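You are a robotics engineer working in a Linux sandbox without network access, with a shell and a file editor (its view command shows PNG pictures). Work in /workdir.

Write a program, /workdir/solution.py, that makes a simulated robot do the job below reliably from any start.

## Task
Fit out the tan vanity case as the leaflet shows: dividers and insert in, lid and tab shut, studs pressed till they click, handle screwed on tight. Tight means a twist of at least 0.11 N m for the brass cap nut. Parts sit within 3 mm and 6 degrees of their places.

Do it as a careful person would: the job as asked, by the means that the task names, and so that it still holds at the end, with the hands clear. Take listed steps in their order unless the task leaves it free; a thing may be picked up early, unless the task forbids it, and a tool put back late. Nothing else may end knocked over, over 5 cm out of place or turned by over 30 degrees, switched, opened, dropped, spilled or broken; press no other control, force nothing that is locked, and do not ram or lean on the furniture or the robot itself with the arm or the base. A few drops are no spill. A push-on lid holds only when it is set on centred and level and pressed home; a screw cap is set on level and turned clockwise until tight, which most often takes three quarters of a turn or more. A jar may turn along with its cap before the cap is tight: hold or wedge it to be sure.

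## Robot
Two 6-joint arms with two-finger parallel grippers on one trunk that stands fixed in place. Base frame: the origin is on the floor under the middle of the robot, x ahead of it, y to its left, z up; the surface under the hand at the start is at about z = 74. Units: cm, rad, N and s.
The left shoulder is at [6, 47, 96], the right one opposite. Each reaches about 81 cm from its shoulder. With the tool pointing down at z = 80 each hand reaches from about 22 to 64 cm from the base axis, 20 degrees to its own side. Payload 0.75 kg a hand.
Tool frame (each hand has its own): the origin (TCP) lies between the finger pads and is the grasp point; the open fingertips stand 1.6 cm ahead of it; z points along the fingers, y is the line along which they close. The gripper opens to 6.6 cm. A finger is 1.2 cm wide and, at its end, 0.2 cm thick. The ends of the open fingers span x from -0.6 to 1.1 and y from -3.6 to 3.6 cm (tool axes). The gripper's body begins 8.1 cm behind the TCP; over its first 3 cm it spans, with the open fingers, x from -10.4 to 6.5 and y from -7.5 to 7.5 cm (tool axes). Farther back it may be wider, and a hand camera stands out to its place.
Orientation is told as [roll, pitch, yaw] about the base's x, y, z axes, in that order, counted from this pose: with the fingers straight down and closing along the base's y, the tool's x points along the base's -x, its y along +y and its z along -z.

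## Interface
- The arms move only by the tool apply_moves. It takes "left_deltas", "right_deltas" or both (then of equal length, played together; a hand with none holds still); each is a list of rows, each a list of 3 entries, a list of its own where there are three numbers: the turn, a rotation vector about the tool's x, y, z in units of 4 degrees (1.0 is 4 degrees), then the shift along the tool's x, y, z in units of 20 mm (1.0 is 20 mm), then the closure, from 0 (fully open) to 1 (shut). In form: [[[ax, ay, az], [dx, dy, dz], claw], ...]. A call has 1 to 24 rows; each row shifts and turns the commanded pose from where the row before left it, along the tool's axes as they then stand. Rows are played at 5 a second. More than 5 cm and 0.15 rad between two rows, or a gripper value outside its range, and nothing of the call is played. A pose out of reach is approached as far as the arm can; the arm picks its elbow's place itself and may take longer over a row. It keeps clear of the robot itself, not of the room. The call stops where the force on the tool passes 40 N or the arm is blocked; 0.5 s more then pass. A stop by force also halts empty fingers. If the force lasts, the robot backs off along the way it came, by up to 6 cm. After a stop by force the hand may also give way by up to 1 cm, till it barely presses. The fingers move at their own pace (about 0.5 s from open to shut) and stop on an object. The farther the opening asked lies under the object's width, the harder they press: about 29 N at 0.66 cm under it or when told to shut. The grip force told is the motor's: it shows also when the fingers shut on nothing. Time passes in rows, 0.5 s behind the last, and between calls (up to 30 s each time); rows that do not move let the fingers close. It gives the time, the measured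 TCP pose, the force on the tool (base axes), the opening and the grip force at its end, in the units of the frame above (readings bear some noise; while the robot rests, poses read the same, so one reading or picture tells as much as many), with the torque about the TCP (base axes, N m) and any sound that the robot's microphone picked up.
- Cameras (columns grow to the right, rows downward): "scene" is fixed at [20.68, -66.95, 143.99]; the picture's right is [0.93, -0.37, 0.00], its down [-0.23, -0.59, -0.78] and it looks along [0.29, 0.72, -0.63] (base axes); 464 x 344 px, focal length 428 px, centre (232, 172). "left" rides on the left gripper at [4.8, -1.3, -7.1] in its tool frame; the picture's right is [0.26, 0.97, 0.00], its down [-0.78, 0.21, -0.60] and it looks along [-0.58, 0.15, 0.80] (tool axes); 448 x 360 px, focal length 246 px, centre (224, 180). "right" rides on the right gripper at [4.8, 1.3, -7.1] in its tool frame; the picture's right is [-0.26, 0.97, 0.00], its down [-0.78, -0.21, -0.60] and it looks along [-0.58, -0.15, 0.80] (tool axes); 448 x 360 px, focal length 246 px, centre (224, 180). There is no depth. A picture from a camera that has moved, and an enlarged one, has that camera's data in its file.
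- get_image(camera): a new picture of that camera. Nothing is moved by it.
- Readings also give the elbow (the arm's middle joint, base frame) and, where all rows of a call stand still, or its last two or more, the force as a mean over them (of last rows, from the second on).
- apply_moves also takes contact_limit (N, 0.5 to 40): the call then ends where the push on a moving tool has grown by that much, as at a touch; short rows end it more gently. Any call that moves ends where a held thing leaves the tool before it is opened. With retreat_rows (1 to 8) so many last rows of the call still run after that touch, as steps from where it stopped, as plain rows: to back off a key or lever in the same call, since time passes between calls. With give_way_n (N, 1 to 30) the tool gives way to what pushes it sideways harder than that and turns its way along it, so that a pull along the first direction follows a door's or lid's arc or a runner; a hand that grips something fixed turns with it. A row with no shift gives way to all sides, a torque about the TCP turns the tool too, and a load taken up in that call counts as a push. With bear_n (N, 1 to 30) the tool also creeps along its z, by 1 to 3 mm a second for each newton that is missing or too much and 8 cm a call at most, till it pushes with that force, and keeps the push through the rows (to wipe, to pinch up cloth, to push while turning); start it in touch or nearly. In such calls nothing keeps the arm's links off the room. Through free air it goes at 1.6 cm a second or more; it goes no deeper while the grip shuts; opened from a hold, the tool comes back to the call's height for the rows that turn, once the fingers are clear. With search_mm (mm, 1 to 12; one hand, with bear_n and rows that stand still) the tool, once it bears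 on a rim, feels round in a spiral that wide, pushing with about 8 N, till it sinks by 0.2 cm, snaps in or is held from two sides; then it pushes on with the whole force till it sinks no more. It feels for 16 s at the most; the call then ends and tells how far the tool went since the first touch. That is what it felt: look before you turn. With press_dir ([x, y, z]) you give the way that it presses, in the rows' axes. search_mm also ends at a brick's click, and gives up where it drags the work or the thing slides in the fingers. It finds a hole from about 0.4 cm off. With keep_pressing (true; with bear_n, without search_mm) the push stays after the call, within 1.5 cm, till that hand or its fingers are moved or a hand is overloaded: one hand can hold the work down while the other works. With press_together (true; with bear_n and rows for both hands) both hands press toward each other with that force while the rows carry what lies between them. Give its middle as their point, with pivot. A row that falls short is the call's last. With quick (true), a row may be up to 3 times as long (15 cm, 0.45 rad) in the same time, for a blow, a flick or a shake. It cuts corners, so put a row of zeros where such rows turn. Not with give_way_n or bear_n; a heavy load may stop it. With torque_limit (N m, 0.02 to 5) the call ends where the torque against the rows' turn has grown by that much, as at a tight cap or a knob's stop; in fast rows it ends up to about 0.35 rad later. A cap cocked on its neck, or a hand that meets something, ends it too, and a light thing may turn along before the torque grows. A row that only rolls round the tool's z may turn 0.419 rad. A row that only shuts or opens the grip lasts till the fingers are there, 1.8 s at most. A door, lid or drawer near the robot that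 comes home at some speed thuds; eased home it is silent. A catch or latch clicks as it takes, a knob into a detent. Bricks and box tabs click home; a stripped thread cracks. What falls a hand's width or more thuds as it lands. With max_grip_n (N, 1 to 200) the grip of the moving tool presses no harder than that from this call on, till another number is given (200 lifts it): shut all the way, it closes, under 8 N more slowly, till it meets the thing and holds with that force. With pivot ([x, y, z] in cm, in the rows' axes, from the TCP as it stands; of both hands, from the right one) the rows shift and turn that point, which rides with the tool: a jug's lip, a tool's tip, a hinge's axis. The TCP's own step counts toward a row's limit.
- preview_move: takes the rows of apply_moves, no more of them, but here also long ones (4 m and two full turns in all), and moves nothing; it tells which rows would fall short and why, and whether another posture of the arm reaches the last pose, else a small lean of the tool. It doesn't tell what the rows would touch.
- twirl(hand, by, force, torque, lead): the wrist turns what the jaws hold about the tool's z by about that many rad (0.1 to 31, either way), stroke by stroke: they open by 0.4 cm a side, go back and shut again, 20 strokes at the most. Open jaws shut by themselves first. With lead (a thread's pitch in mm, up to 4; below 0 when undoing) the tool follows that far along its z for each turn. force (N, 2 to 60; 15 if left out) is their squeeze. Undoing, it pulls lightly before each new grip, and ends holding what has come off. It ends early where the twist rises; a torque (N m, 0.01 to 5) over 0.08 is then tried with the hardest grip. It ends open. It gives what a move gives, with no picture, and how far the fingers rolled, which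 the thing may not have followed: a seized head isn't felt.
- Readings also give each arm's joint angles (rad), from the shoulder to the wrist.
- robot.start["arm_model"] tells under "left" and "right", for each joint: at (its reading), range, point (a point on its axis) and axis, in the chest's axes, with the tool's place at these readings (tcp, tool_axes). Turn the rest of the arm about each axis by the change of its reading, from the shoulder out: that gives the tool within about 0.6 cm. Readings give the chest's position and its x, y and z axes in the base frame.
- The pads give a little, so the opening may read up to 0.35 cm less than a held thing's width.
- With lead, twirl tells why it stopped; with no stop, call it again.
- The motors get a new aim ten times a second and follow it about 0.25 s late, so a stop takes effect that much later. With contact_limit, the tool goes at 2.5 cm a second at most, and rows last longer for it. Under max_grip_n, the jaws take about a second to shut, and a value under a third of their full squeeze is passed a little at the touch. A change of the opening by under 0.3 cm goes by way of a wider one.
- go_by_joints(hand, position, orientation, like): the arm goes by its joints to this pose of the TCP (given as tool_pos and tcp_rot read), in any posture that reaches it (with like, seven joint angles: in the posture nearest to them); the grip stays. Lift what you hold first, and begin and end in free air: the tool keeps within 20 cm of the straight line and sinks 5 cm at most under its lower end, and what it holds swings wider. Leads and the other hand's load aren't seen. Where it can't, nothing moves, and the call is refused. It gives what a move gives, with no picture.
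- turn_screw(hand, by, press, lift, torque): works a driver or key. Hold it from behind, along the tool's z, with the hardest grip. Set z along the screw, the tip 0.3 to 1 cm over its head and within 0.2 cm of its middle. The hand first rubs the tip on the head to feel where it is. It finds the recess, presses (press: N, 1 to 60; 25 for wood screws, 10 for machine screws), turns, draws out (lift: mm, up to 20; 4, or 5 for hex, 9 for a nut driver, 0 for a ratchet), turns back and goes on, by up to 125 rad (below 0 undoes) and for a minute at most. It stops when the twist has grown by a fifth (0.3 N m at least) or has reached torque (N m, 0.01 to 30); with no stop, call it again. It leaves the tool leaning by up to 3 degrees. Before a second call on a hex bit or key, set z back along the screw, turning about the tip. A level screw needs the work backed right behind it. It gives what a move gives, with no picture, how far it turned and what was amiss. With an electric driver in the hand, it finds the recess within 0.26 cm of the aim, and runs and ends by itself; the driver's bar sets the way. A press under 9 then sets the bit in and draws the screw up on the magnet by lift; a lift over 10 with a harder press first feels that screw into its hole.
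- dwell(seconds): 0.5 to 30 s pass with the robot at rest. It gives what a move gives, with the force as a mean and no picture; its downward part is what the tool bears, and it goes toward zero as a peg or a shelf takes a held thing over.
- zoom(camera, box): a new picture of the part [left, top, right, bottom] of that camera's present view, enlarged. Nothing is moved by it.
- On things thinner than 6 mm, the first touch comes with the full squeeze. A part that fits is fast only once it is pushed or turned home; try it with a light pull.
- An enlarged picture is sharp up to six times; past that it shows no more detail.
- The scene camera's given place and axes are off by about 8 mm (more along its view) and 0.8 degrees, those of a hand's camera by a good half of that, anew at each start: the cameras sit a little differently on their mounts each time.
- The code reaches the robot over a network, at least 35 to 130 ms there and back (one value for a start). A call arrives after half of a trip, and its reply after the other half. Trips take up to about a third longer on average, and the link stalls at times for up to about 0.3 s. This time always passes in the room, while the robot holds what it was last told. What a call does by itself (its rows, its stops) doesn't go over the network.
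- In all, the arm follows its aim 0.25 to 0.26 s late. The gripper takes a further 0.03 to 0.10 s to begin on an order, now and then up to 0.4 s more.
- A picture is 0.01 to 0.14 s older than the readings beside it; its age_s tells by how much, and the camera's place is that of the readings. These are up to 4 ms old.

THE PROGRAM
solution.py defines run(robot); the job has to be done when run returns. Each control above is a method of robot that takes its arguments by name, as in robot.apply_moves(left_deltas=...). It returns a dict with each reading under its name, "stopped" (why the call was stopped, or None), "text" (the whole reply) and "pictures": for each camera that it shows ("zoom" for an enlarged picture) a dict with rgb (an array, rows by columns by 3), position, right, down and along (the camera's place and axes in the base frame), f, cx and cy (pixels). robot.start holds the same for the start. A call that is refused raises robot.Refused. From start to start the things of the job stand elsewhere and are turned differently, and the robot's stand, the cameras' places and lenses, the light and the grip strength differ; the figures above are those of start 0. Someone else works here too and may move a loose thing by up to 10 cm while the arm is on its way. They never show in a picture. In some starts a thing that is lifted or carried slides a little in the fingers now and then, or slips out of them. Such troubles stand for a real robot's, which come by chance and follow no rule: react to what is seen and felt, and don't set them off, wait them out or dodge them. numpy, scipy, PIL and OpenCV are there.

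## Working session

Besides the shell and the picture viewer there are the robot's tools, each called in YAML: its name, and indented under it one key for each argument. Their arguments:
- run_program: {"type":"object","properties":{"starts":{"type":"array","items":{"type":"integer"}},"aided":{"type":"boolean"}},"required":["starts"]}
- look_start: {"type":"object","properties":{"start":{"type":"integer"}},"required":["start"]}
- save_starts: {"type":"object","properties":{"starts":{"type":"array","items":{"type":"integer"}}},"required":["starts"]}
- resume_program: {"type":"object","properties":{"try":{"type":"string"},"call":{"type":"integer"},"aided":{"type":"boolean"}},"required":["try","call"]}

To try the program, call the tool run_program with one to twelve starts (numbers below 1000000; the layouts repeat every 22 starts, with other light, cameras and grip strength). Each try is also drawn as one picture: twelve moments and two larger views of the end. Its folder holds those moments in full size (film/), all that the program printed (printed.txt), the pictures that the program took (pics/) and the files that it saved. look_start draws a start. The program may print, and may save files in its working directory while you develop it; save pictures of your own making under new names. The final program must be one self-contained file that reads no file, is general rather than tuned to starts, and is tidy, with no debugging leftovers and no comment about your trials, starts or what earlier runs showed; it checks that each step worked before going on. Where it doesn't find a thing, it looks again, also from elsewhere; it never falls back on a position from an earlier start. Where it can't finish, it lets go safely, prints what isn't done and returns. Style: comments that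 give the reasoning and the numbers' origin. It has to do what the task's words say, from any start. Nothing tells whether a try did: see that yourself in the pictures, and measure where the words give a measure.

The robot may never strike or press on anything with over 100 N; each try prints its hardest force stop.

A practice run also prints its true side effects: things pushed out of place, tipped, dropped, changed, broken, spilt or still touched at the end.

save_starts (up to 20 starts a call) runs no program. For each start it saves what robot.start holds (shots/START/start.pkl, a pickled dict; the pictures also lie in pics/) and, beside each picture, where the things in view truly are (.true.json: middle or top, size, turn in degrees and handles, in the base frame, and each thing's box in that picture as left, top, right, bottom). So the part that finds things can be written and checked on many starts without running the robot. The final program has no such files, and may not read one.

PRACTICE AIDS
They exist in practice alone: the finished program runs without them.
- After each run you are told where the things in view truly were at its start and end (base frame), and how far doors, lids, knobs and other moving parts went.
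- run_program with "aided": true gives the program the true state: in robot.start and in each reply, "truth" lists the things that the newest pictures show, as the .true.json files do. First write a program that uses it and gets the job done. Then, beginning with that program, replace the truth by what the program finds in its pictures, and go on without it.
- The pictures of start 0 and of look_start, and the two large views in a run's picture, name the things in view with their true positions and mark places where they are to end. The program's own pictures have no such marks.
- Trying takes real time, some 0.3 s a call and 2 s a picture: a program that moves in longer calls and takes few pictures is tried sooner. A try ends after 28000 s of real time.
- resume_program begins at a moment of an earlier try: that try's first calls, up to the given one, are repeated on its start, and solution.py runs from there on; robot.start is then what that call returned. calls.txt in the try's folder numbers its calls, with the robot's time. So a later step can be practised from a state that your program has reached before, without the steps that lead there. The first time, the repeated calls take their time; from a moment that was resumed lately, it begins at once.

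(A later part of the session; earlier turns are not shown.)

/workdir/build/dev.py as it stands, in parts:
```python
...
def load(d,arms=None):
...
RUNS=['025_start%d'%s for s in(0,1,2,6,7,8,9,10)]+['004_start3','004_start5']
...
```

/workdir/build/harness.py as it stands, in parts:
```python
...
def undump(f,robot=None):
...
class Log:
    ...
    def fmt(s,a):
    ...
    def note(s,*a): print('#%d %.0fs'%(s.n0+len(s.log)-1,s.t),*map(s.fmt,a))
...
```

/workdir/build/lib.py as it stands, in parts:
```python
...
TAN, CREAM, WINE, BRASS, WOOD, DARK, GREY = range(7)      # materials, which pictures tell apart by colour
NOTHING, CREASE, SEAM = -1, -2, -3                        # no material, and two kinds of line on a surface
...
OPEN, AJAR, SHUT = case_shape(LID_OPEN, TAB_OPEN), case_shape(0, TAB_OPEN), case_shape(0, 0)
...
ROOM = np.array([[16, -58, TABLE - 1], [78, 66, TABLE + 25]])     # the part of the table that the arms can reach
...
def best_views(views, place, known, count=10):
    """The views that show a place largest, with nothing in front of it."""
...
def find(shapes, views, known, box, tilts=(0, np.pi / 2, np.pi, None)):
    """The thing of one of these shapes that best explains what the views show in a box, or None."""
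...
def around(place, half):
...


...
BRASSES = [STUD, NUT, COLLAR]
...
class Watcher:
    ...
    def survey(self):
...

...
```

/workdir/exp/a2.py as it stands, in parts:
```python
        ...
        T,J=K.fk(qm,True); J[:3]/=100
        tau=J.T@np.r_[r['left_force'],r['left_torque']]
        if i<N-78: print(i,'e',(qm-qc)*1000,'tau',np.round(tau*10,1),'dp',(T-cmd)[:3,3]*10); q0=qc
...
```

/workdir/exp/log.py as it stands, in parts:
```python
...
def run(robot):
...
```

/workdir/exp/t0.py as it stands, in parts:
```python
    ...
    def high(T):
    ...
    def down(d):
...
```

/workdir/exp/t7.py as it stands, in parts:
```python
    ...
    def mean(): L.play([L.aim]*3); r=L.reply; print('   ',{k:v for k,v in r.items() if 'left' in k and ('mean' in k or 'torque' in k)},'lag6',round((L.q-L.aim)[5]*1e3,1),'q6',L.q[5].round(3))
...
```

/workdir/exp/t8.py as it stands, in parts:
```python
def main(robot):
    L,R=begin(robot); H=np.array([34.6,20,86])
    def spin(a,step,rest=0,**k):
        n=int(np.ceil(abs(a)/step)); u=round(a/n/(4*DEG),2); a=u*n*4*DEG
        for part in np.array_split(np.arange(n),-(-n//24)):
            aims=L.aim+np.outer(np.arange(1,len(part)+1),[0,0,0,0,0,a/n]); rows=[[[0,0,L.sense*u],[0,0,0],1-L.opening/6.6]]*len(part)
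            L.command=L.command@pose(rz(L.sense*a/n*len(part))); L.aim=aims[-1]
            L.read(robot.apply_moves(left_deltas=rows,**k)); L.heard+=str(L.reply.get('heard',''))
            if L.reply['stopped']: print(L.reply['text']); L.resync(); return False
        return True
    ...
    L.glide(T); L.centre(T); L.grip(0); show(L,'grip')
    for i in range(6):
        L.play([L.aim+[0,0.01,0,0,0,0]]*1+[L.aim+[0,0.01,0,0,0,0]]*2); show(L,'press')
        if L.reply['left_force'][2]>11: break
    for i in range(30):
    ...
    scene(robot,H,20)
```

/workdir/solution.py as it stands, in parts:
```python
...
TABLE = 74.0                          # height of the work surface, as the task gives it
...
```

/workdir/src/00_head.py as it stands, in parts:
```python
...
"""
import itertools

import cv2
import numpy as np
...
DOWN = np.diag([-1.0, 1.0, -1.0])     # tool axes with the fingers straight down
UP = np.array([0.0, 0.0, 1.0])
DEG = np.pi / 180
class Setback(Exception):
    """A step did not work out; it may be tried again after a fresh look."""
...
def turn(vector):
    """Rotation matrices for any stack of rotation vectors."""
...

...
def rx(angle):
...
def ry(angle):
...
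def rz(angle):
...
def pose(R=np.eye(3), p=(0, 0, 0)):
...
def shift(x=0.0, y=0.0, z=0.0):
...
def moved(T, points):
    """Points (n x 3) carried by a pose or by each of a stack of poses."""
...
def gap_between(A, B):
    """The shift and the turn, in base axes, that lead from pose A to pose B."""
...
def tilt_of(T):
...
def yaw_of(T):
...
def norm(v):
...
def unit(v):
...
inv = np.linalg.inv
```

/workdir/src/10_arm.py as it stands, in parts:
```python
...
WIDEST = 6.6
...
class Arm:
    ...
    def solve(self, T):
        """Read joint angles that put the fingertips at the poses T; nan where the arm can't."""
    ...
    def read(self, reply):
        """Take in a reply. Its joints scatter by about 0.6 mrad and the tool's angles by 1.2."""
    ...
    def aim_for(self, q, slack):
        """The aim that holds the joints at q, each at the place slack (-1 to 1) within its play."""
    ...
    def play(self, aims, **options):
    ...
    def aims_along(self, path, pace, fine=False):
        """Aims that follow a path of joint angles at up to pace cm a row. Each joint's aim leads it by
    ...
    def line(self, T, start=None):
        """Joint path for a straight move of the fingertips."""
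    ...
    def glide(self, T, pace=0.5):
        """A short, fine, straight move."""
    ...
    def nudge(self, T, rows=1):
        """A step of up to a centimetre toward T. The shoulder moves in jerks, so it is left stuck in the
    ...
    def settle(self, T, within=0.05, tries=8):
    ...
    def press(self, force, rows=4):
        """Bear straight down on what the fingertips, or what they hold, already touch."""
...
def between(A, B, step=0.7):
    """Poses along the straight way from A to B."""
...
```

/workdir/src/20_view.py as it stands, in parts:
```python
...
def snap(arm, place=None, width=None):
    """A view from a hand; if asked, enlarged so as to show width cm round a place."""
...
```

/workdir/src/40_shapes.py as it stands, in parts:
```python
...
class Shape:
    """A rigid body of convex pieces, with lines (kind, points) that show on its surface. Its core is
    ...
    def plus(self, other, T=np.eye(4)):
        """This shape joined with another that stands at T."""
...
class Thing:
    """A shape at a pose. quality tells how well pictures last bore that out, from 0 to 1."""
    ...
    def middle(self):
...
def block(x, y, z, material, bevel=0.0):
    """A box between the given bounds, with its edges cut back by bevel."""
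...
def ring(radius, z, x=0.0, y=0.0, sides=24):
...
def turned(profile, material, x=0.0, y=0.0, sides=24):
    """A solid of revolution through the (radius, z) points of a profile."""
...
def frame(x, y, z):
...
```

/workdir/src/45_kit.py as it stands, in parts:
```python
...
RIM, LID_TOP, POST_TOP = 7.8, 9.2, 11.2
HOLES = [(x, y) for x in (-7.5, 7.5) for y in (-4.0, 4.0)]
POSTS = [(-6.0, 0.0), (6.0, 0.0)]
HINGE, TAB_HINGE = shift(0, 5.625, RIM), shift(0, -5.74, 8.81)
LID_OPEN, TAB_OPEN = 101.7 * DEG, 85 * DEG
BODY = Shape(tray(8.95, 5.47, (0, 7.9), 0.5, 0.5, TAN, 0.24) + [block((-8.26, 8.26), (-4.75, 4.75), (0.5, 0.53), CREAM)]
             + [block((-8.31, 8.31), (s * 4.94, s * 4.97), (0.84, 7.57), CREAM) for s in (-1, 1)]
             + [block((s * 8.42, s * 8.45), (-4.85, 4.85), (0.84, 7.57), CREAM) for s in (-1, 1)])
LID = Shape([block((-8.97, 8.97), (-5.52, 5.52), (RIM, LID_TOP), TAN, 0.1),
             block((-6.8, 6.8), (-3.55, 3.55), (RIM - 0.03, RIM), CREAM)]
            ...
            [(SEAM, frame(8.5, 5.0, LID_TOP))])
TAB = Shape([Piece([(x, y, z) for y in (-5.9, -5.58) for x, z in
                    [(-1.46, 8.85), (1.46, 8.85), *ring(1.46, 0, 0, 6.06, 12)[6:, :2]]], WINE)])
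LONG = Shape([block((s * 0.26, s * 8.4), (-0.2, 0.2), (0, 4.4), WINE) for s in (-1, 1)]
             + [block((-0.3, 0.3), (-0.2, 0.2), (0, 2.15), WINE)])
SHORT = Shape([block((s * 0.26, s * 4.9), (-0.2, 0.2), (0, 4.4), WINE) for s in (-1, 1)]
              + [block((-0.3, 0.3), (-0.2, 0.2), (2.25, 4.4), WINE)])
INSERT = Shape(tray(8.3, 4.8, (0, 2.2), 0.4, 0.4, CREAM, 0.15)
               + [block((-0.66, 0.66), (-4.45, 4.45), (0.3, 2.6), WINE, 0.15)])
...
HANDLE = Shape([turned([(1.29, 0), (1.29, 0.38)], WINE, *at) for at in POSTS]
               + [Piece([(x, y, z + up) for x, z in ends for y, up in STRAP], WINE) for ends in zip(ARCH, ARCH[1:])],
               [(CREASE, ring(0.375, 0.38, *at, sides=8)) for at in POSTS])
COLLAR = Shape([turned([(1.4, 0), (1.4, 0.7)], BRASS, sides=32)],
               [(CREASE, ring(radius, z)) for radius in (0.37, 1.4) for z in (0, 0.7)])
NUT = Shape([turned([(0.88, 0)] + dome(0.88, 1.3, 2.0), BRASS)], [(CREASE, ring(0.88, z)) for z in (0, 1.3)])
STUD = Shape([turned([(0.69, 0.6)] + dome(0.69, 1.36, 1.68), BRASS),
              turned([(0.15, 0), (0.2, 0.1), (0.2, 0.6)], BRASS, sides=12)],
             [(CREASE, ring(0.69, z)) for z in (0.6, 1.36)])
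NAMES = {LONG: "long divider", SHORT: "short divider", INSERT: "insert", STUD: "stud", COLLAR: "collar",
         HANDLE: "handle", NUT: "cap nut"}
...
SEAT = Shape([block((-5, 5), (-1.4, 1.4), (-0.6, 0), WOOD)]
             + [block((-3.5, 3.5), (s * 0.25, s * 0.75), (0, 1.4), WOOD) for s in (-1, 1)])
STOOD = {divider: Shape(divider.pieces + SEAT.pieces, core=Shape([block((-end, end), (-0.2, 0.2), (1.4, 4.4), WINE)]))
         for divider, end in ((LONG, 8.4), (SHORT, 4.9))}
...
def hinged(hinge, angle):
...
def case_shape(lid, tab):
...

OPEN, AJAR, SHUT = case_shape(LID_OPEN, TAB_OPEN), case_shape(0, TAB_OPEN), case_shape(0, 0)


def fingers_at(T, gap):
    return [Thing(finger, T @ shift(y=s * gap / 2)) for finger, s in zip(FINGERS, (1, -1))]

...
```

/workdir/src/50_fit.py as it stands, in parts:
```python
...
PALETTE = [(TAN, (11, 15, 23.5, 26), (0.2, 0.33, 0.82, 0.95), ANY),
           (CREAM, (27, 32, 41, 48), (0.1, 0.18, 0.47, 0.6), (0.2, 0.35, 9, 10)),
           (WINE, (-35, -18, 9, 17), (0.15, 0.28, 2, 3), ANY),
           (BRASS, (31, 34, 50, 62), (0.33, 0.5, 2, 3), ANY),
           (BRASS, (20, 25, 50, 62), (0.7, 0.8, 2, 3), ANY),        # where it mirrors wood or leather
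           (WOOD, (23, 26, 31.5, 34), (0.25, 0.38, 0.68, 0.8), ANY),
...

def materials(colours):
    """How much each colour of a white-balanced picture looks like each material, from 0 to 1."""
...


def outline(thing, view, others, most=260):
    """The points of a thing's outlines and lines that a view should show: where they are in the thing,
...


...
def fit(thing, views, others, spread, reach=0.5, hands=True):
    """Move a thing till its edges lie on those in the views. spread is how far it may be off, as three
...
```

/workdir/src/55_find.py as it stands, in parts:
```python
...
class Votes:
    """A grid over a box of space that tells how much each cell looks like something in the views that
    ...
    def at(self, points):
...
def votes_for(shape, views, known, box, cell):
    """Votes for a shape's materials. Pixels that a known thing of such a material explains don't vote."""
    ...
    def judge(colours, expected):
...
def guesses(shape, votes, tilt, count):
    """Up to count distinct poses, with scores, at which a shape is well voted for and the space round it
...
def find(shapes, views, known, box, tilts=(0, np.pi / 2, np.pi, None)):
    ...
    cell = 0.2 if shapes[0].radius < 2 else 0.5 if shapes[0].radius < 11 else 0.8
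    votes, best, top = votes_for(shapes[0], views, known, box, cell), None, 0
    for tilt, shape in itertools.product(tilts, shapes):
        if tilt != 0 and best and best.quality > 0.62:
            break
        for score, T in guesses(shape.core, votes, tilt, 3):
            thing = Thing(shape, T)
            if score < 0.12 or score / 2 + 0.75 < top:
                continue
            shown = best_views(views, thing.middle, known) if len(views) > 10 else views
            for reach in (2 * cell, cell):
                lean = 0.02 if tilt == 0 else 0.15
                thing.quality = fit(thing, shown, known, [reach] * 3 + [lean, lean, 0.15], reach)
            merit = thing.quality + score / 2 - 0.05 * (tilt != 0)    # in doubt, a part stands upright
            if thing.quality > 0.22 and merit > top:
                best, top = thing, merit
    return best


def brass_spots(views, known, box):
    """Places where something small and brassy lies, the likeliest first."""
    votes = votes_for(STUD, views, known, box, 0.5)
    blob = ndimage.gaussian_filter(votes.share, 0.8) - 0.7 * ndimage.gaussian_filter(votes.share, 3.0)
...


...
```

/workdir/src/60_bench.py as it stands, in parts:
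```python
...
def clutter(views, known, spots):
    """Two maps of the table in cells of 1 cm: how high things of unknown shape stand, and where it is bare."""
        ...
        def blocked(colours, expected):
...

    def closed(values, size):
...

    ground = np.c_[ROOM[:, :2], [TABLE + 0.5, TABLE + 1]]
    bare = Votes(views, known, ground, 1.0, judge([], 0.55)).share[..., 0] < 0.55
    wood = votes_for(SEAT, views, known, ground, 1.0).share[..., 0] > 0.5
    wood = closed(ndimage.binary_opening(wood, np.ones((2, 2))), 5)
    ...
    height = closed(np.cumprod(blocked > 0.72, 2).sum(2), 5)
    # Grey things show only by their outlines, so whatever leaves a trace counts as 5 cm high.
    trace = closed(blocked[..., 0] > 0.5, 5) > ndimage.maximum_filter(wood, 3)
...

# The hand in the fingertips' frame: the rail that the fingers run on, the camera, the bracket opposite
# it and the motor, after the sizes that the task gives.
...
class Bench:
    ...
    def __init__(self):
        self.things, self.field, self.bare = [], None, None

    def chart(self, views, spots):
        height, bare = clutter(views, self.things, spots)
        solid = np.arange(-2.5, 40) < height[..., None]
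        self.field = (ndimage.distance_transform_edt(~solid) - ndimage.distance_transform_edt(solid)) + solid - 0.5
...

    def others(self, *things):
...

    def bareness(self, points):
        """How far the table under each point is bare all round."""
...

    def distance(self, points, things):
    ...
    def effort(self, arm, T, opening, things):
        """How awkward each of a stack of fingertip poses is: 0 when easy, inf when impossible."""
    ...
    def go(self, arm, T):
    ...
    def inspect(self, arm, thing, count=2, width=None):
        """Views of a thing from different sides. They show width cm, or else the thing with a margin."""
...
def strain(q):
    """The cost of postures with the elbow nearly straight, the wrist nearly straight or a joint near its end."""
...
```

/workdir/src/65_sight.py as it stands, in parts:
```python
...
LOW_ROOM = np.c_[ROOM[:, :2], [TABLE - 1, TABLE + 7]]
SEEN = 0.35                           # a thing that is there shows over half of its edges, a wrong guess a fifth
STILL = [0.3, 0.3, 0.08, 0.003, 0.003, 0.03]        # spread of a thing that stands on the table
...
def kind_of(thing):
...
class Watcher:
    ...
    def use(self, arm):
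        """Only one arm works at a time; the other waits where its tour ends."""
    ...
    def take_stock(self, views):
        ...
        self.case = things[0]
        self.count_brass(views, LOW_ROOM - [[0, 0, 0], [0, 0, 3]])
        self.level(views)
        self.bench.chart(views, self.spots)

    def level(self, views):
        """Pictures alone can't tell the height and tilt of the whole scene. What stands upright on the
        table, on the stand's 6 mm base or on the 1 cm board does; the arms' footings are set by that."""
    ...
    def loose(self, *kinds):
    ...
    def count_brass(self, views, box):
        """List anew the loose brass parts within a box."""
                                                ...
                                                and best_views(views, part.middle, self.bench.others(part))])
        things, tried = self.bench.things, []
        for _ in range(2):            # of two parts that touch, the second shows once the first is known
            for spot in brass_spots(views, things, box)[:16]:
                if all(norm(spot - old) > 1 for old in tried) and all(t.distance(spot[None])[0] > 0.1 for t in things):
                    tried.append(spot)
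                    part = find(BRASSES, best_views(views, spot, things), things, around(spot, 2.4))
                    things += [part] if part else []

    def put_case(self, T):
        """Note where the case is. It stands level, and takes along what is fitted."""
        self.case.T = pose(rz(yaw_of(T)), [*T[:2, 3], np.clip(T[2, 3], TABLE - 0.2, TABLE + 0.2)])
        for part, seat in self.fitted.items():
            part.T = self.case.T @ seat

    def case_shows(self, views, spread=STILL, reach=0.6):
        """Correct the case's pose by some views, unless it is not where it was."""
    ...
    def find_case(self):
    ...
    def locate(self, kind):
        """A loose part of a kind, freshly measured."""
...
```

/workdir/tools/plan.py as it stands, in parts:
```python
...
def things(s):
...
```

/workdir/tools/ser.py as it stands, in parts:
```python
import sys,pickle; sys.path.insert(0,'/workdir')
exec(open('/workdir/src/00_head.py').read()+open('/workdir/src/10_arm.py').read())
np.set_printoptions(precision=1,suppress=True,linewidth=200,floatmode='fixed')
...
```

View /workdir/tmp/m.png

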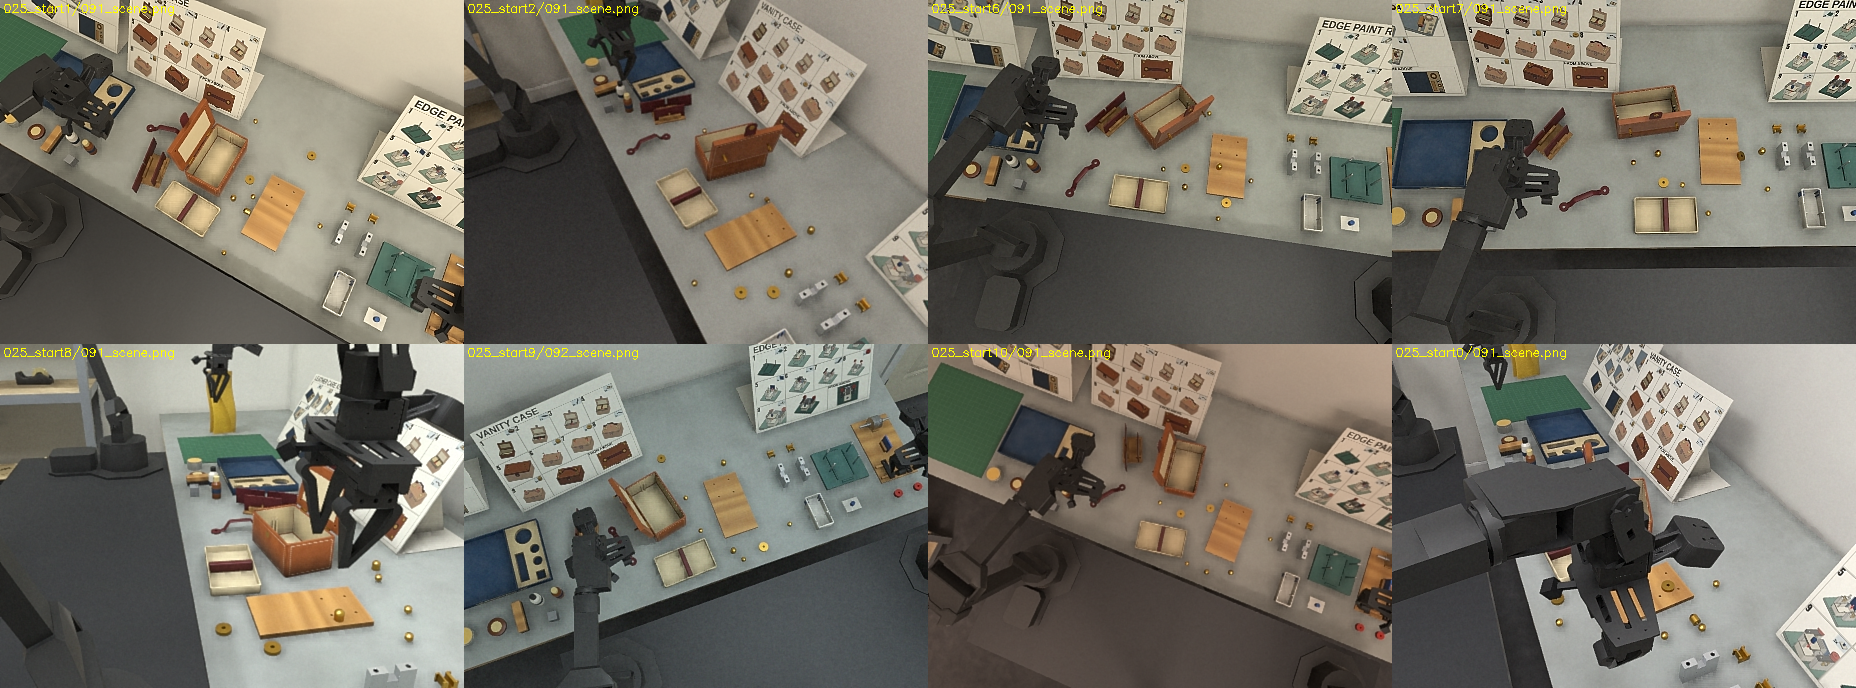

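```bash
sleep 100; ls -la --time-style=full-iso /workdir/tmp/w_* | awk '{print $7,$9}'; cat /tmp/o0 /tmp/o1 | sed 's/  */ /g' | cut -c1-420; ps aux | grep python | wc -l
```

```text
02:45:03.253186901 /workdir/tmp/w_025_start0.pkl
02:45:38.426436983 /workdir/tmp/w_025_start1.pkl
02:52:06.427388578 /workdir/tmp/w_025_start10.pkl
02:47:39.870652718 /workdir/tmp/w_025_start2.pkl
02:48:05.592017676 /workdir/tmp/w_025_start6.pkl
02:50:04.525702771 /workdir/tmp/w_025_start7.pkl
02:50:17.059687588 /workdir/tmp/w_025_start8.pkl
02:52:08.865575312 /workdir/tmp/w_025_start9.pkl
4
```

```bash
sleep 30; cat /tmp/o0 /tmp/o1 | grep -E '^0' | sed 's/| -:[A-Z][0-9]* 0.[23][0-9] //g' | cut -c1-300; cd /workdir/build; cat > /tmp/a.py <<'E'
from dev import *
import cProfile,pstats
arms,V,X,tr=survey(RUNS[0]); W=undump('/workdir/tmp/w_%s.pkl'%RUNS[0]); th=W.bench.things[:5]; p=np.array([57.5,-33.5,74.5])
cProfile.run('find(BRASSES,best_views(V,p,th),th,around(p,2.4)); find([OPEN],V,[],ROOM,(0,))','/tmp/p'); pstats.Stats('/tmp/p').sort_stats('cumtime').print_stats('lib.py',14)
E
OMP_NUM_THREADS=1 python - </tmp/a.py | grep lib.py | awk '{print $1,$2,$4,$6}' | sed 's/.workdir.build.lib.py//'
```

```text
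025_start0 -:N115 0.53 | -:N113 0.55 | N:N0 0.80 | N87:N86 0.71 | C:C178 0.64 | C:C1 0.60 | S:S1 0.78 | S:S1 0.81 | S:S1 0.75 | -:S88 0.53 | S:S1 0.79 | -:S107 0.52 | -:N114 0.61 150 s
025_start2 -:N108 0.48 | -:N110 0.48 | C:C1 0.62 | C:C1 0.62 | N:N1 0.76 | N:N2 0.69 | S:S1 0.76 | S:S1 0.63 | S:S2 0.68 | S90:S94 0.48 | -:S0 0.45 155 s
025_start7 -:N117 0.51 | -:N118 0.50 | N:N1 0.72 | N:N1 0.73 | C:C1 0.57 | C38:C40 0.62 | -:C128 0.47 | -:C119 0.43 | S:S1 0.75 | S:S0 0.79 | -:C133 0.43 | S:S0 0.78 | S:S1 0.75 | -:S86 0.46 | -:N120 0.50 143 s
025_start9 C:C2 0.69 | -:N113 0.41 | -:N122 0.46 | N:N1 0.72 | N:N2 0.72 | C:C1 0.55 | S:S0 0.73 | S:S1 0.77 | S:S1 0.72 | S:S1 0.75 | -:C96 0.51 | -:C79 0.40 | -:N0 0.63 123 s
004_start3 N:N1 0.77 | C:C1 0.57 | N:N0 0.76 | -:N94 0.52 | -:N113 0.48 | C:C1 0.63 | S:S1 0.75 | -:S122 0.60 | S:S1 0.77 | -:S120 0.69 | -:S1 0.51 | S:S1 0.73 | -:S171 0.68 | S:S0 0.77 | -:S91 0.54 | -:C93 0.48 | -:N94 0.46 | -:S143 0.52 | -:S88 0.62 | -:C92 0.53 | -:S0 0.42 | C:S92 0.82 | -:N89 0.
025_start1 C:C2 0.69 | -:N105 0.47 | -:N111 0.45 | C:C2 0.61 | N:N1 0.74 | N87:N89 0.62 | S:S1 0.75 | S:S1 0.71 | S:S0 0.79 | -:C80 0.45 | S:S1 0.79 | -:C99 0.51 | -:C99 0.50 | -:C99 0.49 | -:C99 0.52 | -:S102 0.49 | -:C83 0.46 | -:C91 0.40 186 s
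025_start6 -:N1 0.45 | N:N1 0.77 | N:N0 0.78 | -:N112 0.48 | S:S1 0.83 | S:S1 0.78 | C:C1 0.60 | C:C0 0.63 | S:S1 0.81 | S:S1 0.80 | -:S116 0.58 | -:S117 0.58 | -:S173 0.55 | -:C99 0.64 | -:C132 0.40 | -:C117 0.40 | -:S119 0.54 | -:S1 0.54 | -:S91 0.52 145 s
025_start8 -:N118 0.54 | N:N0 0.75 | N:N0 0.76 | -:N90 0.50 | C:C1 0.68 | C:C1 0.63 | S:S0 0.70 | S:S1 0.80 | S:S1 0.83 | S:S1 0.79 | -:S80 0.40 | -:N101 0.62 130 s
025_start10 N:N1 0.78 | -:N113 0.55 | N:N1 0.76 | -:N108 0.47 | C:C1 0.67 | C:C1 0.66 | S:S0 0.79 | S:S1 0.75 | S:S0 0.80 | S:S1 0.76 | -:C91 0.63 | -:C97 0.42 | -:C92 0.50 | -:C95 0.41 | -:S0 0.47 | -:C88 0.51 | -:S90 0.53 | -:S96 0.73 | -:C89 0.46 | -:C109 0.45 108 s
004_start5 C:C2 0.67 | C:C1 0.59 | -:N117 0.48 | N:N1 0.71 | N:N1 0.75 | -:N109 0.47 | S:S0 0.71 | S:S2 0.75 | S:S0 0.75 | S:S0 0.75 | -:S94 0.57 | -:C92 0.53 | -:C162 0.45 | -:S86 0.49 | -:N91 0.62 | -:C162 0.41 | -:C98 0.48 139 s
List reduced 291 209
2 0.001 8.257 :937(find)
50 0.174 5.982 :811(fit)
2000 1.868 5.564 :772(__init__)
2000 0.257 2.415 :746(outline)
2089 0.576 1.810 :591(cast)
2046 0.276 1.365 :735(materials)
2 0.000 1.286 :883(votes_for)
2 0.241 1.286 :860(__init__)
13 0.037 0.984 :894(guesses)
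46 0.014 0.779 :887(judge)
195 0.002 0.683 :901(score)
7035 0.322 0.632 :530(hit)
390 0.089 0.553 :879(at)
```

View /workdir/tmp/m.png

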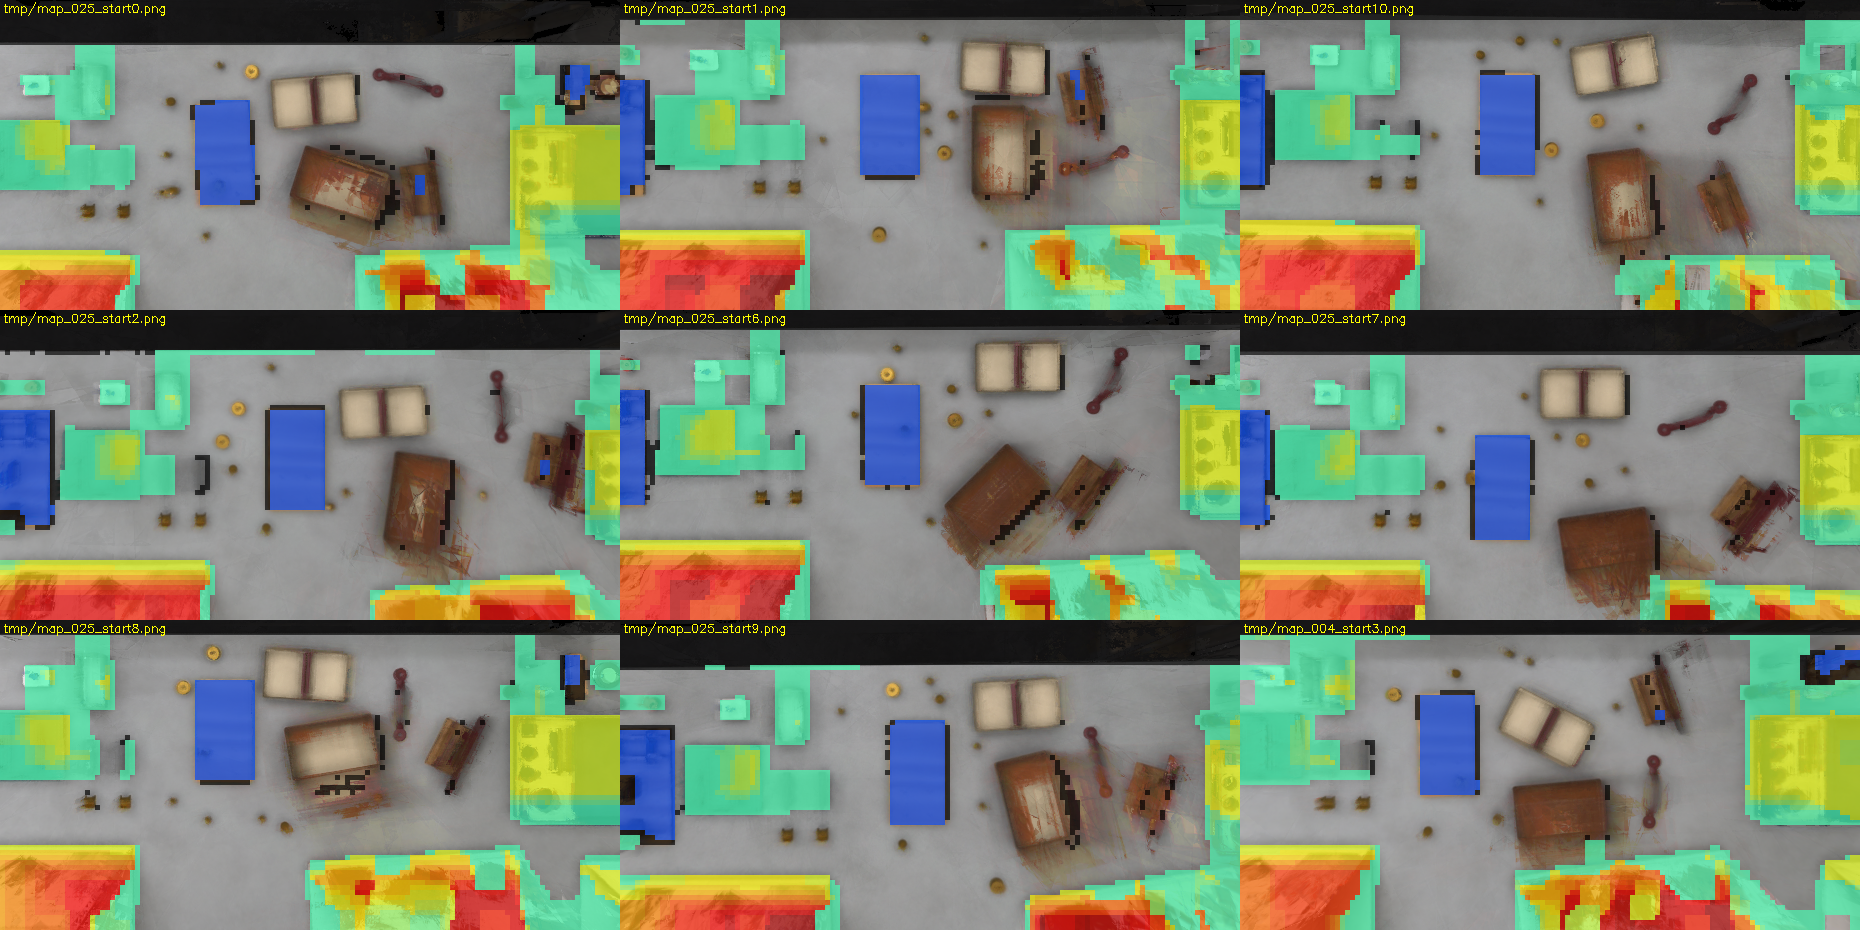

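```bash
cd /workdir; python - <<'E'
s=open('src/50_fit.py').read()
a=s.index('def materials'); b=s.index('def outline')
s=s[:a].rstrip('\n')+'''
HSV_STEPS = [(np.arange(256) * 1.5 + 180) % 360 - 180, np.arange(256) / 255, np.arange(256) / 128]
LIKENESS = np.float32([[np.interp(steps, ranges[k], (0, 1, 1, 0)) for _, *ranges in PALETTE]
                       for k, steps in enumerate(HSV_STEPS)])


def materials(colours):
    """How much each colour of a white-balanced picture looks like each material, from 0 to 1."""
    hsv = cv2.split(cv2.convertScaleAbs(cv2.cvtColor(colours, cv2.COLOR_RGB2HSV) * np.float32([1 / 1.5, 255, 128])))
    out = np.zeros((GREY + 1,) + colours.shape[:2], np.float32)
    for k, (material, *_) in enumerate(PALETTE):
        hue, saturation, value = [cv2.LUT(channel, table) for channel, table in zip(hsv, LIKENESS[:, k])]
        out[material] = np.maximum(out[material], hue * saturation * value)
    return np.moveaxis(out, 0, 2)


'''+s[b:]
open('src/50_fit.py','w').write(s)

s=open('src/55_find.py').read()
a=s.index('    votes, best, top ='); b=s.index('def brass_spots')
s=s[:a]+'''    votes, best, top = votes_for(shapes[0], views, known, box, cell), None, 0

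    def refine(thing, count, reach):
        lean = 0.02 if tilt_of(thing.T) < 0.1 else 0.15
        shown = best_views(views, thing.middle, known, count) if len(views) > count else views
        thing.quality = fit(thing, shown, known, [reach] * 3 + [lean, lean, 0.15], reach)
        return thing.quality

    for tilt, shape in itertools.product(tilts, shapes):
        if tilt != 0 and best and best.quality > 0.62:
            break
        for score, T in guesses(shape.core, votes, tilt, 3):
            if score > 0.12 and score / 2 + 0.75 > top:
                thing = Thing(shape, T)
                merit = refine(thing, 4, 2 * cell) + score / 2 - 0.05 * (tilt != 0)      # in doubt, it stands upright
                if merit > top:
                    best, top = thing, merit
    return best if best and refine(best, 10, 1.5 * cell) > 0.22 else None


'''+s[b:]
open('src/55_find.py','w').write(s)

s=open('src/60_bench.py').read()
a=s.index('    # Grey things show only'); b=s.index('# The hand in the')
s=s[:a]+'''    # Grey things show only by their outlines or by tracked spots, so whatever leaves a trace counts as
    # 5 cm high. The table's front edge and the shadows round known things don't.
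    on_table = np.maximum.accumulate(bare.mean(1) > 0.5).cumsum()[:, None] > 1
    crowded = (norm(spots[:, None] - spots) < 4).sum(1) > 2
    spots = spots[crowded & (np.min([thing.distance(spots) for thing in known], 0) > 2.5)]
    tops = np.zeros_like(height)
    cells = np.clip(np.rint(spots[:, :2] - ROOM[0, :2]).astype(int), 0, np.array(tops.shape) - 1)
    np.maximum.at(tops, tuple(cells.T), spots[:, 2] - TABLE)
    apart = np.min([thing.distance(floor.places[:, :, 0]) for thing in known], 0) > 2.5
    trace = ((blocked[..., 0] > 0.5) | ~bare | (tops > 2.5)) & apart & on_table
    trace = closed(trace > ndimage.maximum_filter(wood, 5), 5)
    # Broad things hide the space above them. The spots tracked on them tell how high they really are.
    tops = np.maximum.accumulate(ndimage.maximum_filter(tops * trace, (3, 21)))
    height = np.clip(height, np.maximum(tops, 5), np.maximum(tops + 3, 9))
    return np.maximum(height * trace, wood) * on_table, on_table & (trace + wood == 0)


'''+s[b:]
s=s.replace('''    bare = Votes(views, known, ground, 1.0, judge([], 0.55)).share[..., 0] < 0.55
''','''    floor = Votes(views, known, ground, 1.0, judge([BRASS], 0.55))
    bare = floor.share[..., 0] < 0.55
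''')
open('src/60_bench.py','w').write(s)

s=open('src/65_sight.py').read()
s=s.replace('''        self.count_brass(views, LOW_ROOM - [[0, 0, 0], [0, 0, 3]])
        self.level(views)
        self.bench.chart(views, self.spots)
''','''        self.level(views)
        self.bench.chart(views, self.spots)
        self.count_brass(views, LOW_ROOM)
        self.level(views)
''')
a=s.index('        things, tried = self.bench'); b=s.index('    def put_case')
s=s[:a]+'''        things, tried = self.bench.things, []
        for _ in range(2):            # of two parts that touch, the second shows once the first is known
            for spot in brass_spots(views, things, box):
                # A part rests on something. What is brassy within the clutter is a picture on a leaflet.
                free = min(thing.distance(spot[None])[0] for thing in things)
                resting = -0.9 < self.bench.distance(spot[None], things)[0] < 1.8 and self.bench.height(spot[None]) < 3
                if resting and free > 0.2 and len(tried) < 14 and all(norm(spot - old) > 1.2 for old in tried):
                    tried.append(spot)
                    part = find(BRASSES, best_views(views, spot, things), things, around(spot, 2.4))
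                    if part and all(thing.distance(part.middle[None])[0] > 0.2 for thing in things):
                        things.append(part)

'''+s[b:]
open('src/65_sight.py','w').write(s)
s=open('src/60_bench.py').read()
s=s.replace("self.things, self.field, self.bare = [], None, None","self.things, self.heights, self.field, self.bare = [], None, None, None").replace('''        height, bare = clutter(views, self.things, spots)
        solid = np.arange(-2.5, 40) < height[..., None]''','''        self.heights, bare = clutter(views, self.things, spots)
        solid = np.arange(-2.5, 40) < self.heights[..., None]''').replace('''    def bareness(self''','''    def height(self, points):
        return ndimage.map_coordinates(self.heights, np.moveaxis(points[..., :2] - ROOM[0, :2], -1, 0), order=0)

    def bareness(self''')
open('src/60_bench.py','w').write(s)
E
tools/mk; cd build; sed -i 's/lib.note=print; //' ../tools/stock.py; export OMP_NUM_THREADS=1 OPENBLAS_NUM_THREADS=1; K=0 python - <../tools/stock.py >/tmp/o0 2>&1 & K=1 python - <../tools/stock.py > /tmp/o1 2>&1; wait; cat /tmp/o0 /tmp/o1 | sed -E 's/ 0\././g; s/([SNC]):\1[0-4]\.[5-9][0-9] \|/\1/g' | cut -c1-250; cd ..; python tools/mont.py tmp/m.png 3 0.8 tmp/map_025*.png tmp/map_004_start3.png
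```

```text
025_start0 -:N114.54 | -:N114.56 | N C:C178.64 | N87:N84.71 | C -:C105.25 | S S -:N121.40 28 s
025_start2 -:N109.49 | -:N121.47 | C C N N S S S90:S94.48 | -:C101.29 36 s
025_start7 -:N118.51 | -:N115.51 | N N C C38:C40.62 | -:C92.55 | S S S:S0.79 28 s
025_start9 -:N114.41 | -:N112.45 | C N N C S S S S -:C102.23 27 s
004_start3 N N C -:N114.48 | C S S S S -:C90.38 28 s
025_start1 C -:N92.46 | -:N99.45 | N C N87:N90.62 | S -:C68.29 31 s
025_start6 N -:N92.47 | -:N112.48 | N S C S C S S:S1.80 30 s
025_start8 -:N91.49 | N -:N90.45 | N C C S S S -:C124.27 | -:C62.24 25 s
025_start10 N N -:N109.55 | -:N117.50 | C C S S S S -:C68.31 27 s
004_start5 C C N -:N117.47 | N -:N110.48 | S S S S -:C66.33 | -:C95.23 29 s
```

View /workdir/tmp/m.png

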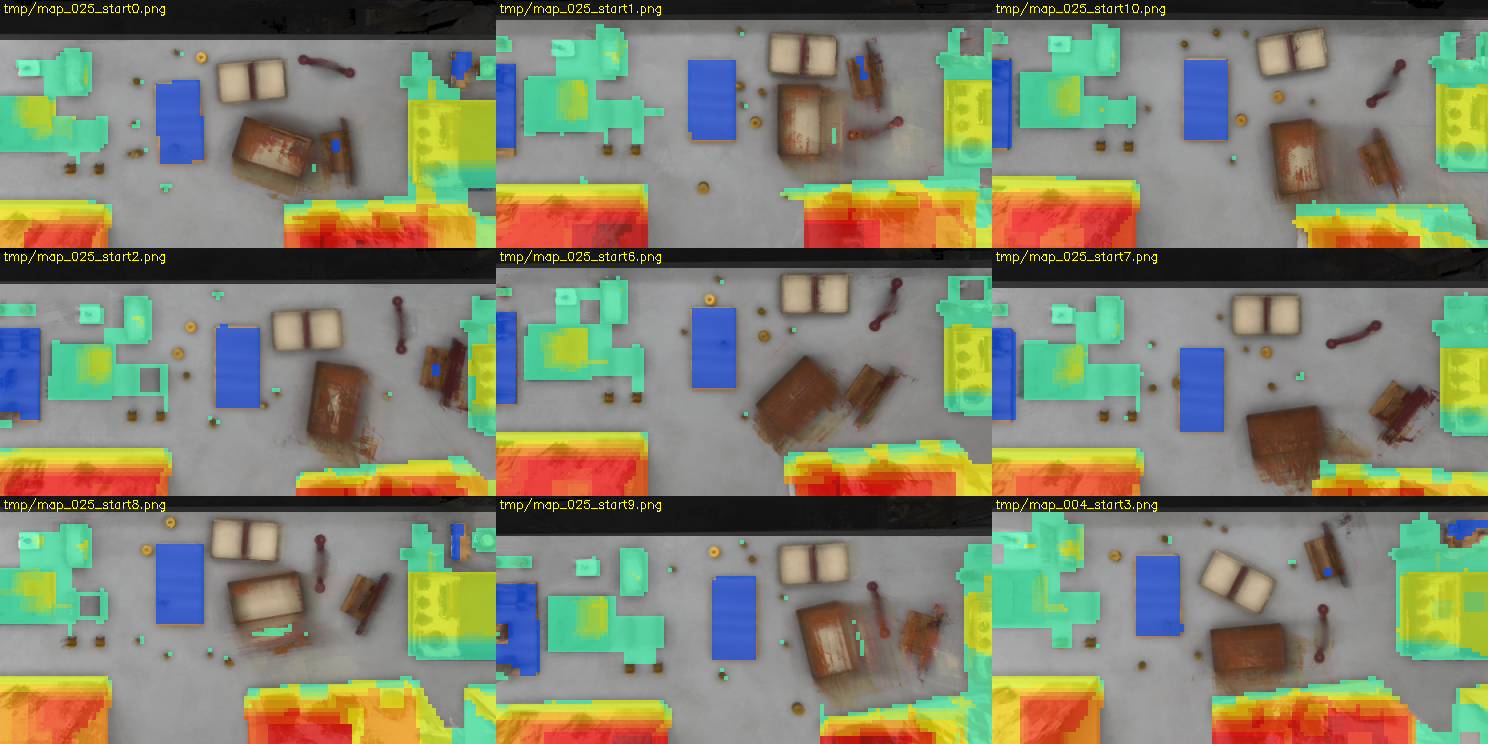

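```bash
cd /workdir; python - <<'E'
s=open('src/60_bench.py').read()
s=s.replace("apart = np.min([thing.distance(floor.places[:, :, 0]) for thing in known], 0) > 2.5","apart = np.min([thing.distance(floor.places + np.outer([0, 8, 16], UP)).min(2) for thing in known], 0) > 2.5")
open('src/60_bench.py','w').write(s)
s=open('src/65_sight.py').read()
s=s.replace('''        self.count_brass(views, LOW_ROOM)
        self.level(views)
''','''        self.count_brass(views, LOW_ROOM)
        self.level(views)
        self.bench.chart(views, self.spots)
''')
s=s.replace('''                # A part rests on something. What is brassy within the clutter is a picture on a leaflet.
''','''                # A part rests on something. What is brassy within tall clutter is a picture on a leaflet.
''').replace("resting = -0.9 < self.bench.distance(spot[None], things)[0] < 1.8 and self.bench.height(spot[None]) < 3","resting = min(free, spot[2] - TABLE - 1) < 1.8 and self.bench.height(spot[None]) < 6")
s=s.replace("if part and all(thing.distance","if part and part.quality > 0.3 and all(t.distance").replace("(part.middle[None])[0] > 0.2 for thing in things)","(part.middle[None]) > 0.2 for t in things)")
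open('src/65_sight.py','w').write(s)
E
cat > src/70_hands.py <<'E'


# ---------------------------------------------------------------- taking hold and setting down

def pinches(places, headings, tilts, depth):
    """Fingertip poses in a part's frame that pinch it at places, with their tilts (degrees) about the line
    along which the fingers close. The tips go depth beyond the place; less when tilted, as a corner dips."""
    rows = list(itertools.product(places, headings, tilts))
    poses = [pose(rz(heading * DEG) @ ry(tilt * DEG) @ DOWN, place)
             @ shift(z=depth - 0.25 * abs(np.sin(tilt * DEG)) * (abs(tilt) < 50)) for place, heading, tilt in rows]
    return np.array(poses)


ALL_ROUND = range(0, 360, 30)
SLANTS = (0, -10, 10, -20, 20, -30, 30, -40, 40)
ANY_SLANT = SLANTS + tuple(s * tilt for s in (-1, 1) for tilt in (45, 55, 65, 90, 115, 130, 140, 150))
# For each part: its width between the fingers and the ways to pinch it. Dividers are held a little off
# their middle: the long one has its notch there, and the short one then shows its end to the camera.
GRIPS = {
    LONG: (0.4, pinches([(x, 0, 3.3) for x in (-1.2, 1.2)], (0, 180), SLANTS, 0.5)),
    SHORT: (0.4, np.vstack([pinches([(-s, 0, 3.3)], [90 - 90 * s], SLANTS, 0.5) for s in (-1, 1)])),
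    INSERT: (1.32, pinches([(0, y, 1.9) for y in (0, -1.3, 1.3)], (90, 270), SLANTS, 0.6)),
    HANDLE: (1.52, pinches([(0, 0, 2.65)], (0, 180), SLANTS, 0.55)),
    STUD: (1.38, pinches([(0, 0, 1.05)], ALL_ROUND, ANY_SLANT, 0.25)),
    COLLAR: (2.8, pinches([(0, 0, 0.42)], ALL_ROUND, SLANTS, 0.25)),
    # A nut that is to be spun must sit on the last joint's axis, which misses the fingertips' middle.
    NUT: (1.76, np.vstack([pinches([(0, 0, 0.7)], ALL_ROUND, [0], 0.35) @ shift(0.28),
                           pinches([(0, 0, 0.7)], ALL_ROUND, ANY_SLANT[1:], 0.45)])),
}
HOVER = 3.5                           # how far the fingertips stand back before they close in, and after


def likenesses(kind):
    """The turns that leave a part as it is."""
    return pose(rz(np.array(ALL_ROUND if kind in BRASSES else [0, 180]) * DEG))


def turned_to(T, way):
    """The pose of a round part, turned about its axis till its y points as nearly as can be a given way."""
    x, y, _ = way @ T[:3, :3]
    return T @ pose(rz(np.arctan2(-x, y)))


class Handler(Watcher):
    """Picks parts up, carries them and sets them down."""

    def visit(self, arm, T, opening, things, rise):
        """The effort of having the fingertips at each pose T, of coming in along the fingers and of rising."""
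        cost = self.bench.effort(arm, T, opening, things)
        for aside in (T @ shift(z=-HOVER), shift(z=rise) @ T):
            able = np.isfinite(cost)
            cost[able] += self.bench.effort(arm, aside[able], opening, things) / 2 if able.any() else 0
        return cost

    def grips(self, arm, part):
        """The best ways to take hold of a part as it lies: costs, poses in its frame, and openings."""
        kind = kind_of(part)
        if kind is COLLAR and part.T[2, 2] < 0:
            part.T = part.T @ pose(rx(np.pi), 2 * COLLAR.middle)
        if kind in BRASSES and 0.2 < tilt_of(part.T) < 2.9:
            part.T = turned_to(part.T, np.cross(UP, part.T[:3, 2]))
        width, G = GRIPS[kind]
        G = G[((part.T @ G)[:, 2, 2] < -0.55) & (abs(part.T @ G)[:, 2, 1] < 0.3)]
        rise = 3.0 if kind in STOOD else 2.0
        wide, narrow = [self.visit(arm, part.T @ G, width + room, self.bench.others(part), rise) for room in (1.8, 0.7)]
        cost = np.minimum(wide, narrow + 0.7) + (tilt_of(part.T @ G @ pose(DOWN)) / 0.6) ** 2
        best = np.argsort(cost)[:min(np.isfinite(cost).sum(), 36)]
        return cost[best], G[best], width + np.where(wide < narrow + 0.7, 1.8, 0.7)[best]

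    def plan(self, arm, part, targets, extra=0.0, things=None, most_tilt=np.pi):
        """The easiest way for an arm to bring a part to one of the target poses, each with an extra
        cost: its cost, the grip, the opening and the target."""
        cost, G, openings = self.grips(arm, part)
        tilts = tilt_of(G @ pose(DOWN))
        keep = tilts < most_tilt
        if not keep.any() or not len(targets):
            return np.inf, None, None, None
        T = targets @ G[keep, None]
        rough = cost[keep, None] + (tilt_of(T @ pose(DOWN)) / 0.4) ** 2 + extra
        pairs = np.unravel_index(np.argsort(rough + strain(arm.solve(T)), axis=None)[:300], rough.shape)
        total = rough[pairs] + self.visit(arm, T[pairs], GRIPS[kind_of(part)][0] + 0.8,
                                          self.bench.others(part) + (things or []), 2.5)
        grip, target = pairs[0][total.argmin()], pairs[1][total.argmin()]
        return total.min(), G[keep][grip], openings[keep][grip], targets[target]

    def pick(self, arm, part, G, opening, width):
        """Take hold of a part. The last picture shows whether it is still where it was."""
        self.use(arm).opening = min(opening + 2.5, WIDEST)
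        self.bench.go(arm, part.T @ G @ shift(z=-HOVER))
        before, view = part.T, snap(arm, (part.T @ G)[:3, 3], 5 * part.shape.radius + 2)
        quality = fit(part, [view], self.bench.things, [0.15, 0.15, 0.05, 0.01, 0.01, 0.01], 0.4)
        note("hover", round(quality, 2), gap_between(before, part.T) * [10, 10, 10, 57, 57, 57], part)
        if quality < 0.25:
            raise Setback("the %s is not where it was" % NAMES[kind_of(part)])
        arm.grip(opening)
        arm.glide(part.T @ G @ shift(z=-0.5), 0.8)
        arm.settle(part.T @ G, 0.07, 5)
        gap = arm.grip(0)
        note("grip", gap)
        if not -0.4 < gap - width < 0.2 or gap < 0.12:                # the pads give by up to 0.35 cm
            raise Setback("the fingers shut to %.2f cm, not on the %s" % (gap, NAMES[kind_of(part)]))
        if part.shape in STOOD.values():
            self.bench.things.append(Thing(SEAT, part.T))
        # The closing fingers centre the part and square it to their faces.
        x, _, z, _, pitch, _ = gap_between(np.eye(4), inv(arm.tip()) @ part.T @ G)
        arm.load, arm.hold, part.shape = part, pose(ry(pitch), [x, 0, z]) @ inv(G), kind_of(part)

    def lift(self, arm, part, G, opening):
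        self.pick(arm, part, G, opening, GRIPS[kind_of(part)][0])
        arm.glide(shift(z=3.0 if part.shape in STOOD else 2.0) @ arm.tip())

    def check_hold(self, arm, view):
        """Measure how the part sits in the fingers. It can slide along their faces and turn between them."""
        part, tip = arm.load, view.camera @ inv(arm.mount) @ arm.fingers
        start = turned_to(tip @ arm.hold, tip[:3, 1]) if part.shape in BRASSES else tip @ arm.hold
        across = abs(tip[:3, 1] @ start[:3, :3]) > 0.7
        results = []
        for slide, swing, bonus in ((0.08, 0.02, 0.07), (0.5, 0.25, 0.0)):
            part.T = start
            spread = np.r_[np.where(across, 0.04, slide), np.where(across, swing, 0.012)]
            results.append((fit(part, [view], self.bench.things, spread, 0.25 + slide) + bonus, part.T))
        quality, part.T = max(results, key=lambda result: result[0])
        if quality < 0.25:
            part.T = start
        note("hold", np.array([r[0] for r in results]), gap_between(inv(tip) @ start, inv(tip) @ part.T) * [10, 10, 10, 57, 57, 57], part)
        arm.hold = inv(tip) @ part.T

    def let_go(self, arm):
        """Open a little and draw back along the fingers."""
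        if arm.load:
            arm.load.T, arm.load = arm.tip() @ arm.hold, None
        arm.aim = arm.aim_for(arm.q, np.zeros(6))       # so that a push that is left doesn't make the hand jump
        arm.slack = np.zeros(6)
        arm.play(arm.aim)
        arm.grip(min(arm.gap + 1.0, WIDEST))
        arm.glide(arm.tip() @ shift(z=-HOVER), 0.7)

    def free_places(self, part, things):
        """Poses in which a part can be left on the bare table for the left hand, and their costs."""
        places = np.mgrid[20:60:2.0, -14:52:2.0, TABLE:TABLE + 1].reshape(3, -1).T
        kind = kind_of(part)
        T = pose(rz(np.arange(0, 1 if kind in BRASSES else 180, 30) * DEG), places[:, None]).reshape(-1, 4, 4)
        cost = 2 * strain(self.left.solve(pose(DOWN, T[:, :3, 3] + UP))) + 0.03 * norm(T[:, :3, 3] - part.middle)
        skin = moved(T, kind.skin)
        room = np.min([self.bench.bareness(skin)] + [thing.distance(skin + up * UP, 6.0) + up / 6 for up in (0, 12)
                                                     for thing in self.bench.others(part) + things], (0, 2))
        cost += np.where(room > 1, 0.15 * (6 - np.minimum(room, 6)) ** 2, np.inf)
        return T, cost

    def relay(self, part, things=()):
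        """Move a loose part to where the left hand can take it well, clear also of the further things.
        One that lies on its side is stood up on the way, and one on its head is laid down."""
        kind, tipped, things = kind_of(part), tilt_of(part.T), list(things)
        places, costs = self.free_places(part, things)
        # A nut rights itself from a good lean, as it is as wide as it is high; a stud on its pin does not.
        leans = {0: 0} if tipped < 0.3 else {0: 0, 12: 0.5, 22: 1.5} if kind is not STUD else {0: 0, 90: 4}
        leans = {80: 0, 90: 0, 100: 0.5} if tipped > 2.2 and kind in (STUD, NUT) else leans
        rests = np.array([pose(ry(lean * DEG), -(kind.corners @ ry(lean * DEG)[2]).min() * UP) for lean in leans])
        plans = []
        for arm in self.arms:
            reach = np.maximum(norm((places[:, :3, 3] - arm.shoulder)[:, :2]) - 53, 0)
            best = np.argsort(costs + (reach / 5) ** 2)[:14]
            targets = places[best, None, None] @ likenesses(kind)[:, None] @ rests
            extra = costs[best, None, None] + np.zeros(targets.shape[:3]) + list(leans.values())
            plans.append((arm, *self.plan(arm, part, targets.reshape(-1, 4, 4), extra.ravel(), things)))
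        arm, cost, G, opening, target = min(plans, key=lambda plan: plan[1])
        if np.isinf(cost):
            raise Setback("neither hand can take the %s" % NAMES[kind])
        note("relay", arm.name, cost, target[:3, 3], tilt_of(target) / DEG, tilt_of(G @ pose(DOWN)) / DEG)
        self.lift(arm, part, G, opening)
        self.set_down(arm, target)

    def set_down(self, arm, target):
        self.bench.go(arm, shift(z=2.5) @ target @ inv(arm.hold))
        self.check_hold(arm, snap(arm, arm.tip()[:3, 3], 5 * arm.load.shape.radius))
        if arm.load.shape in BRASSES:
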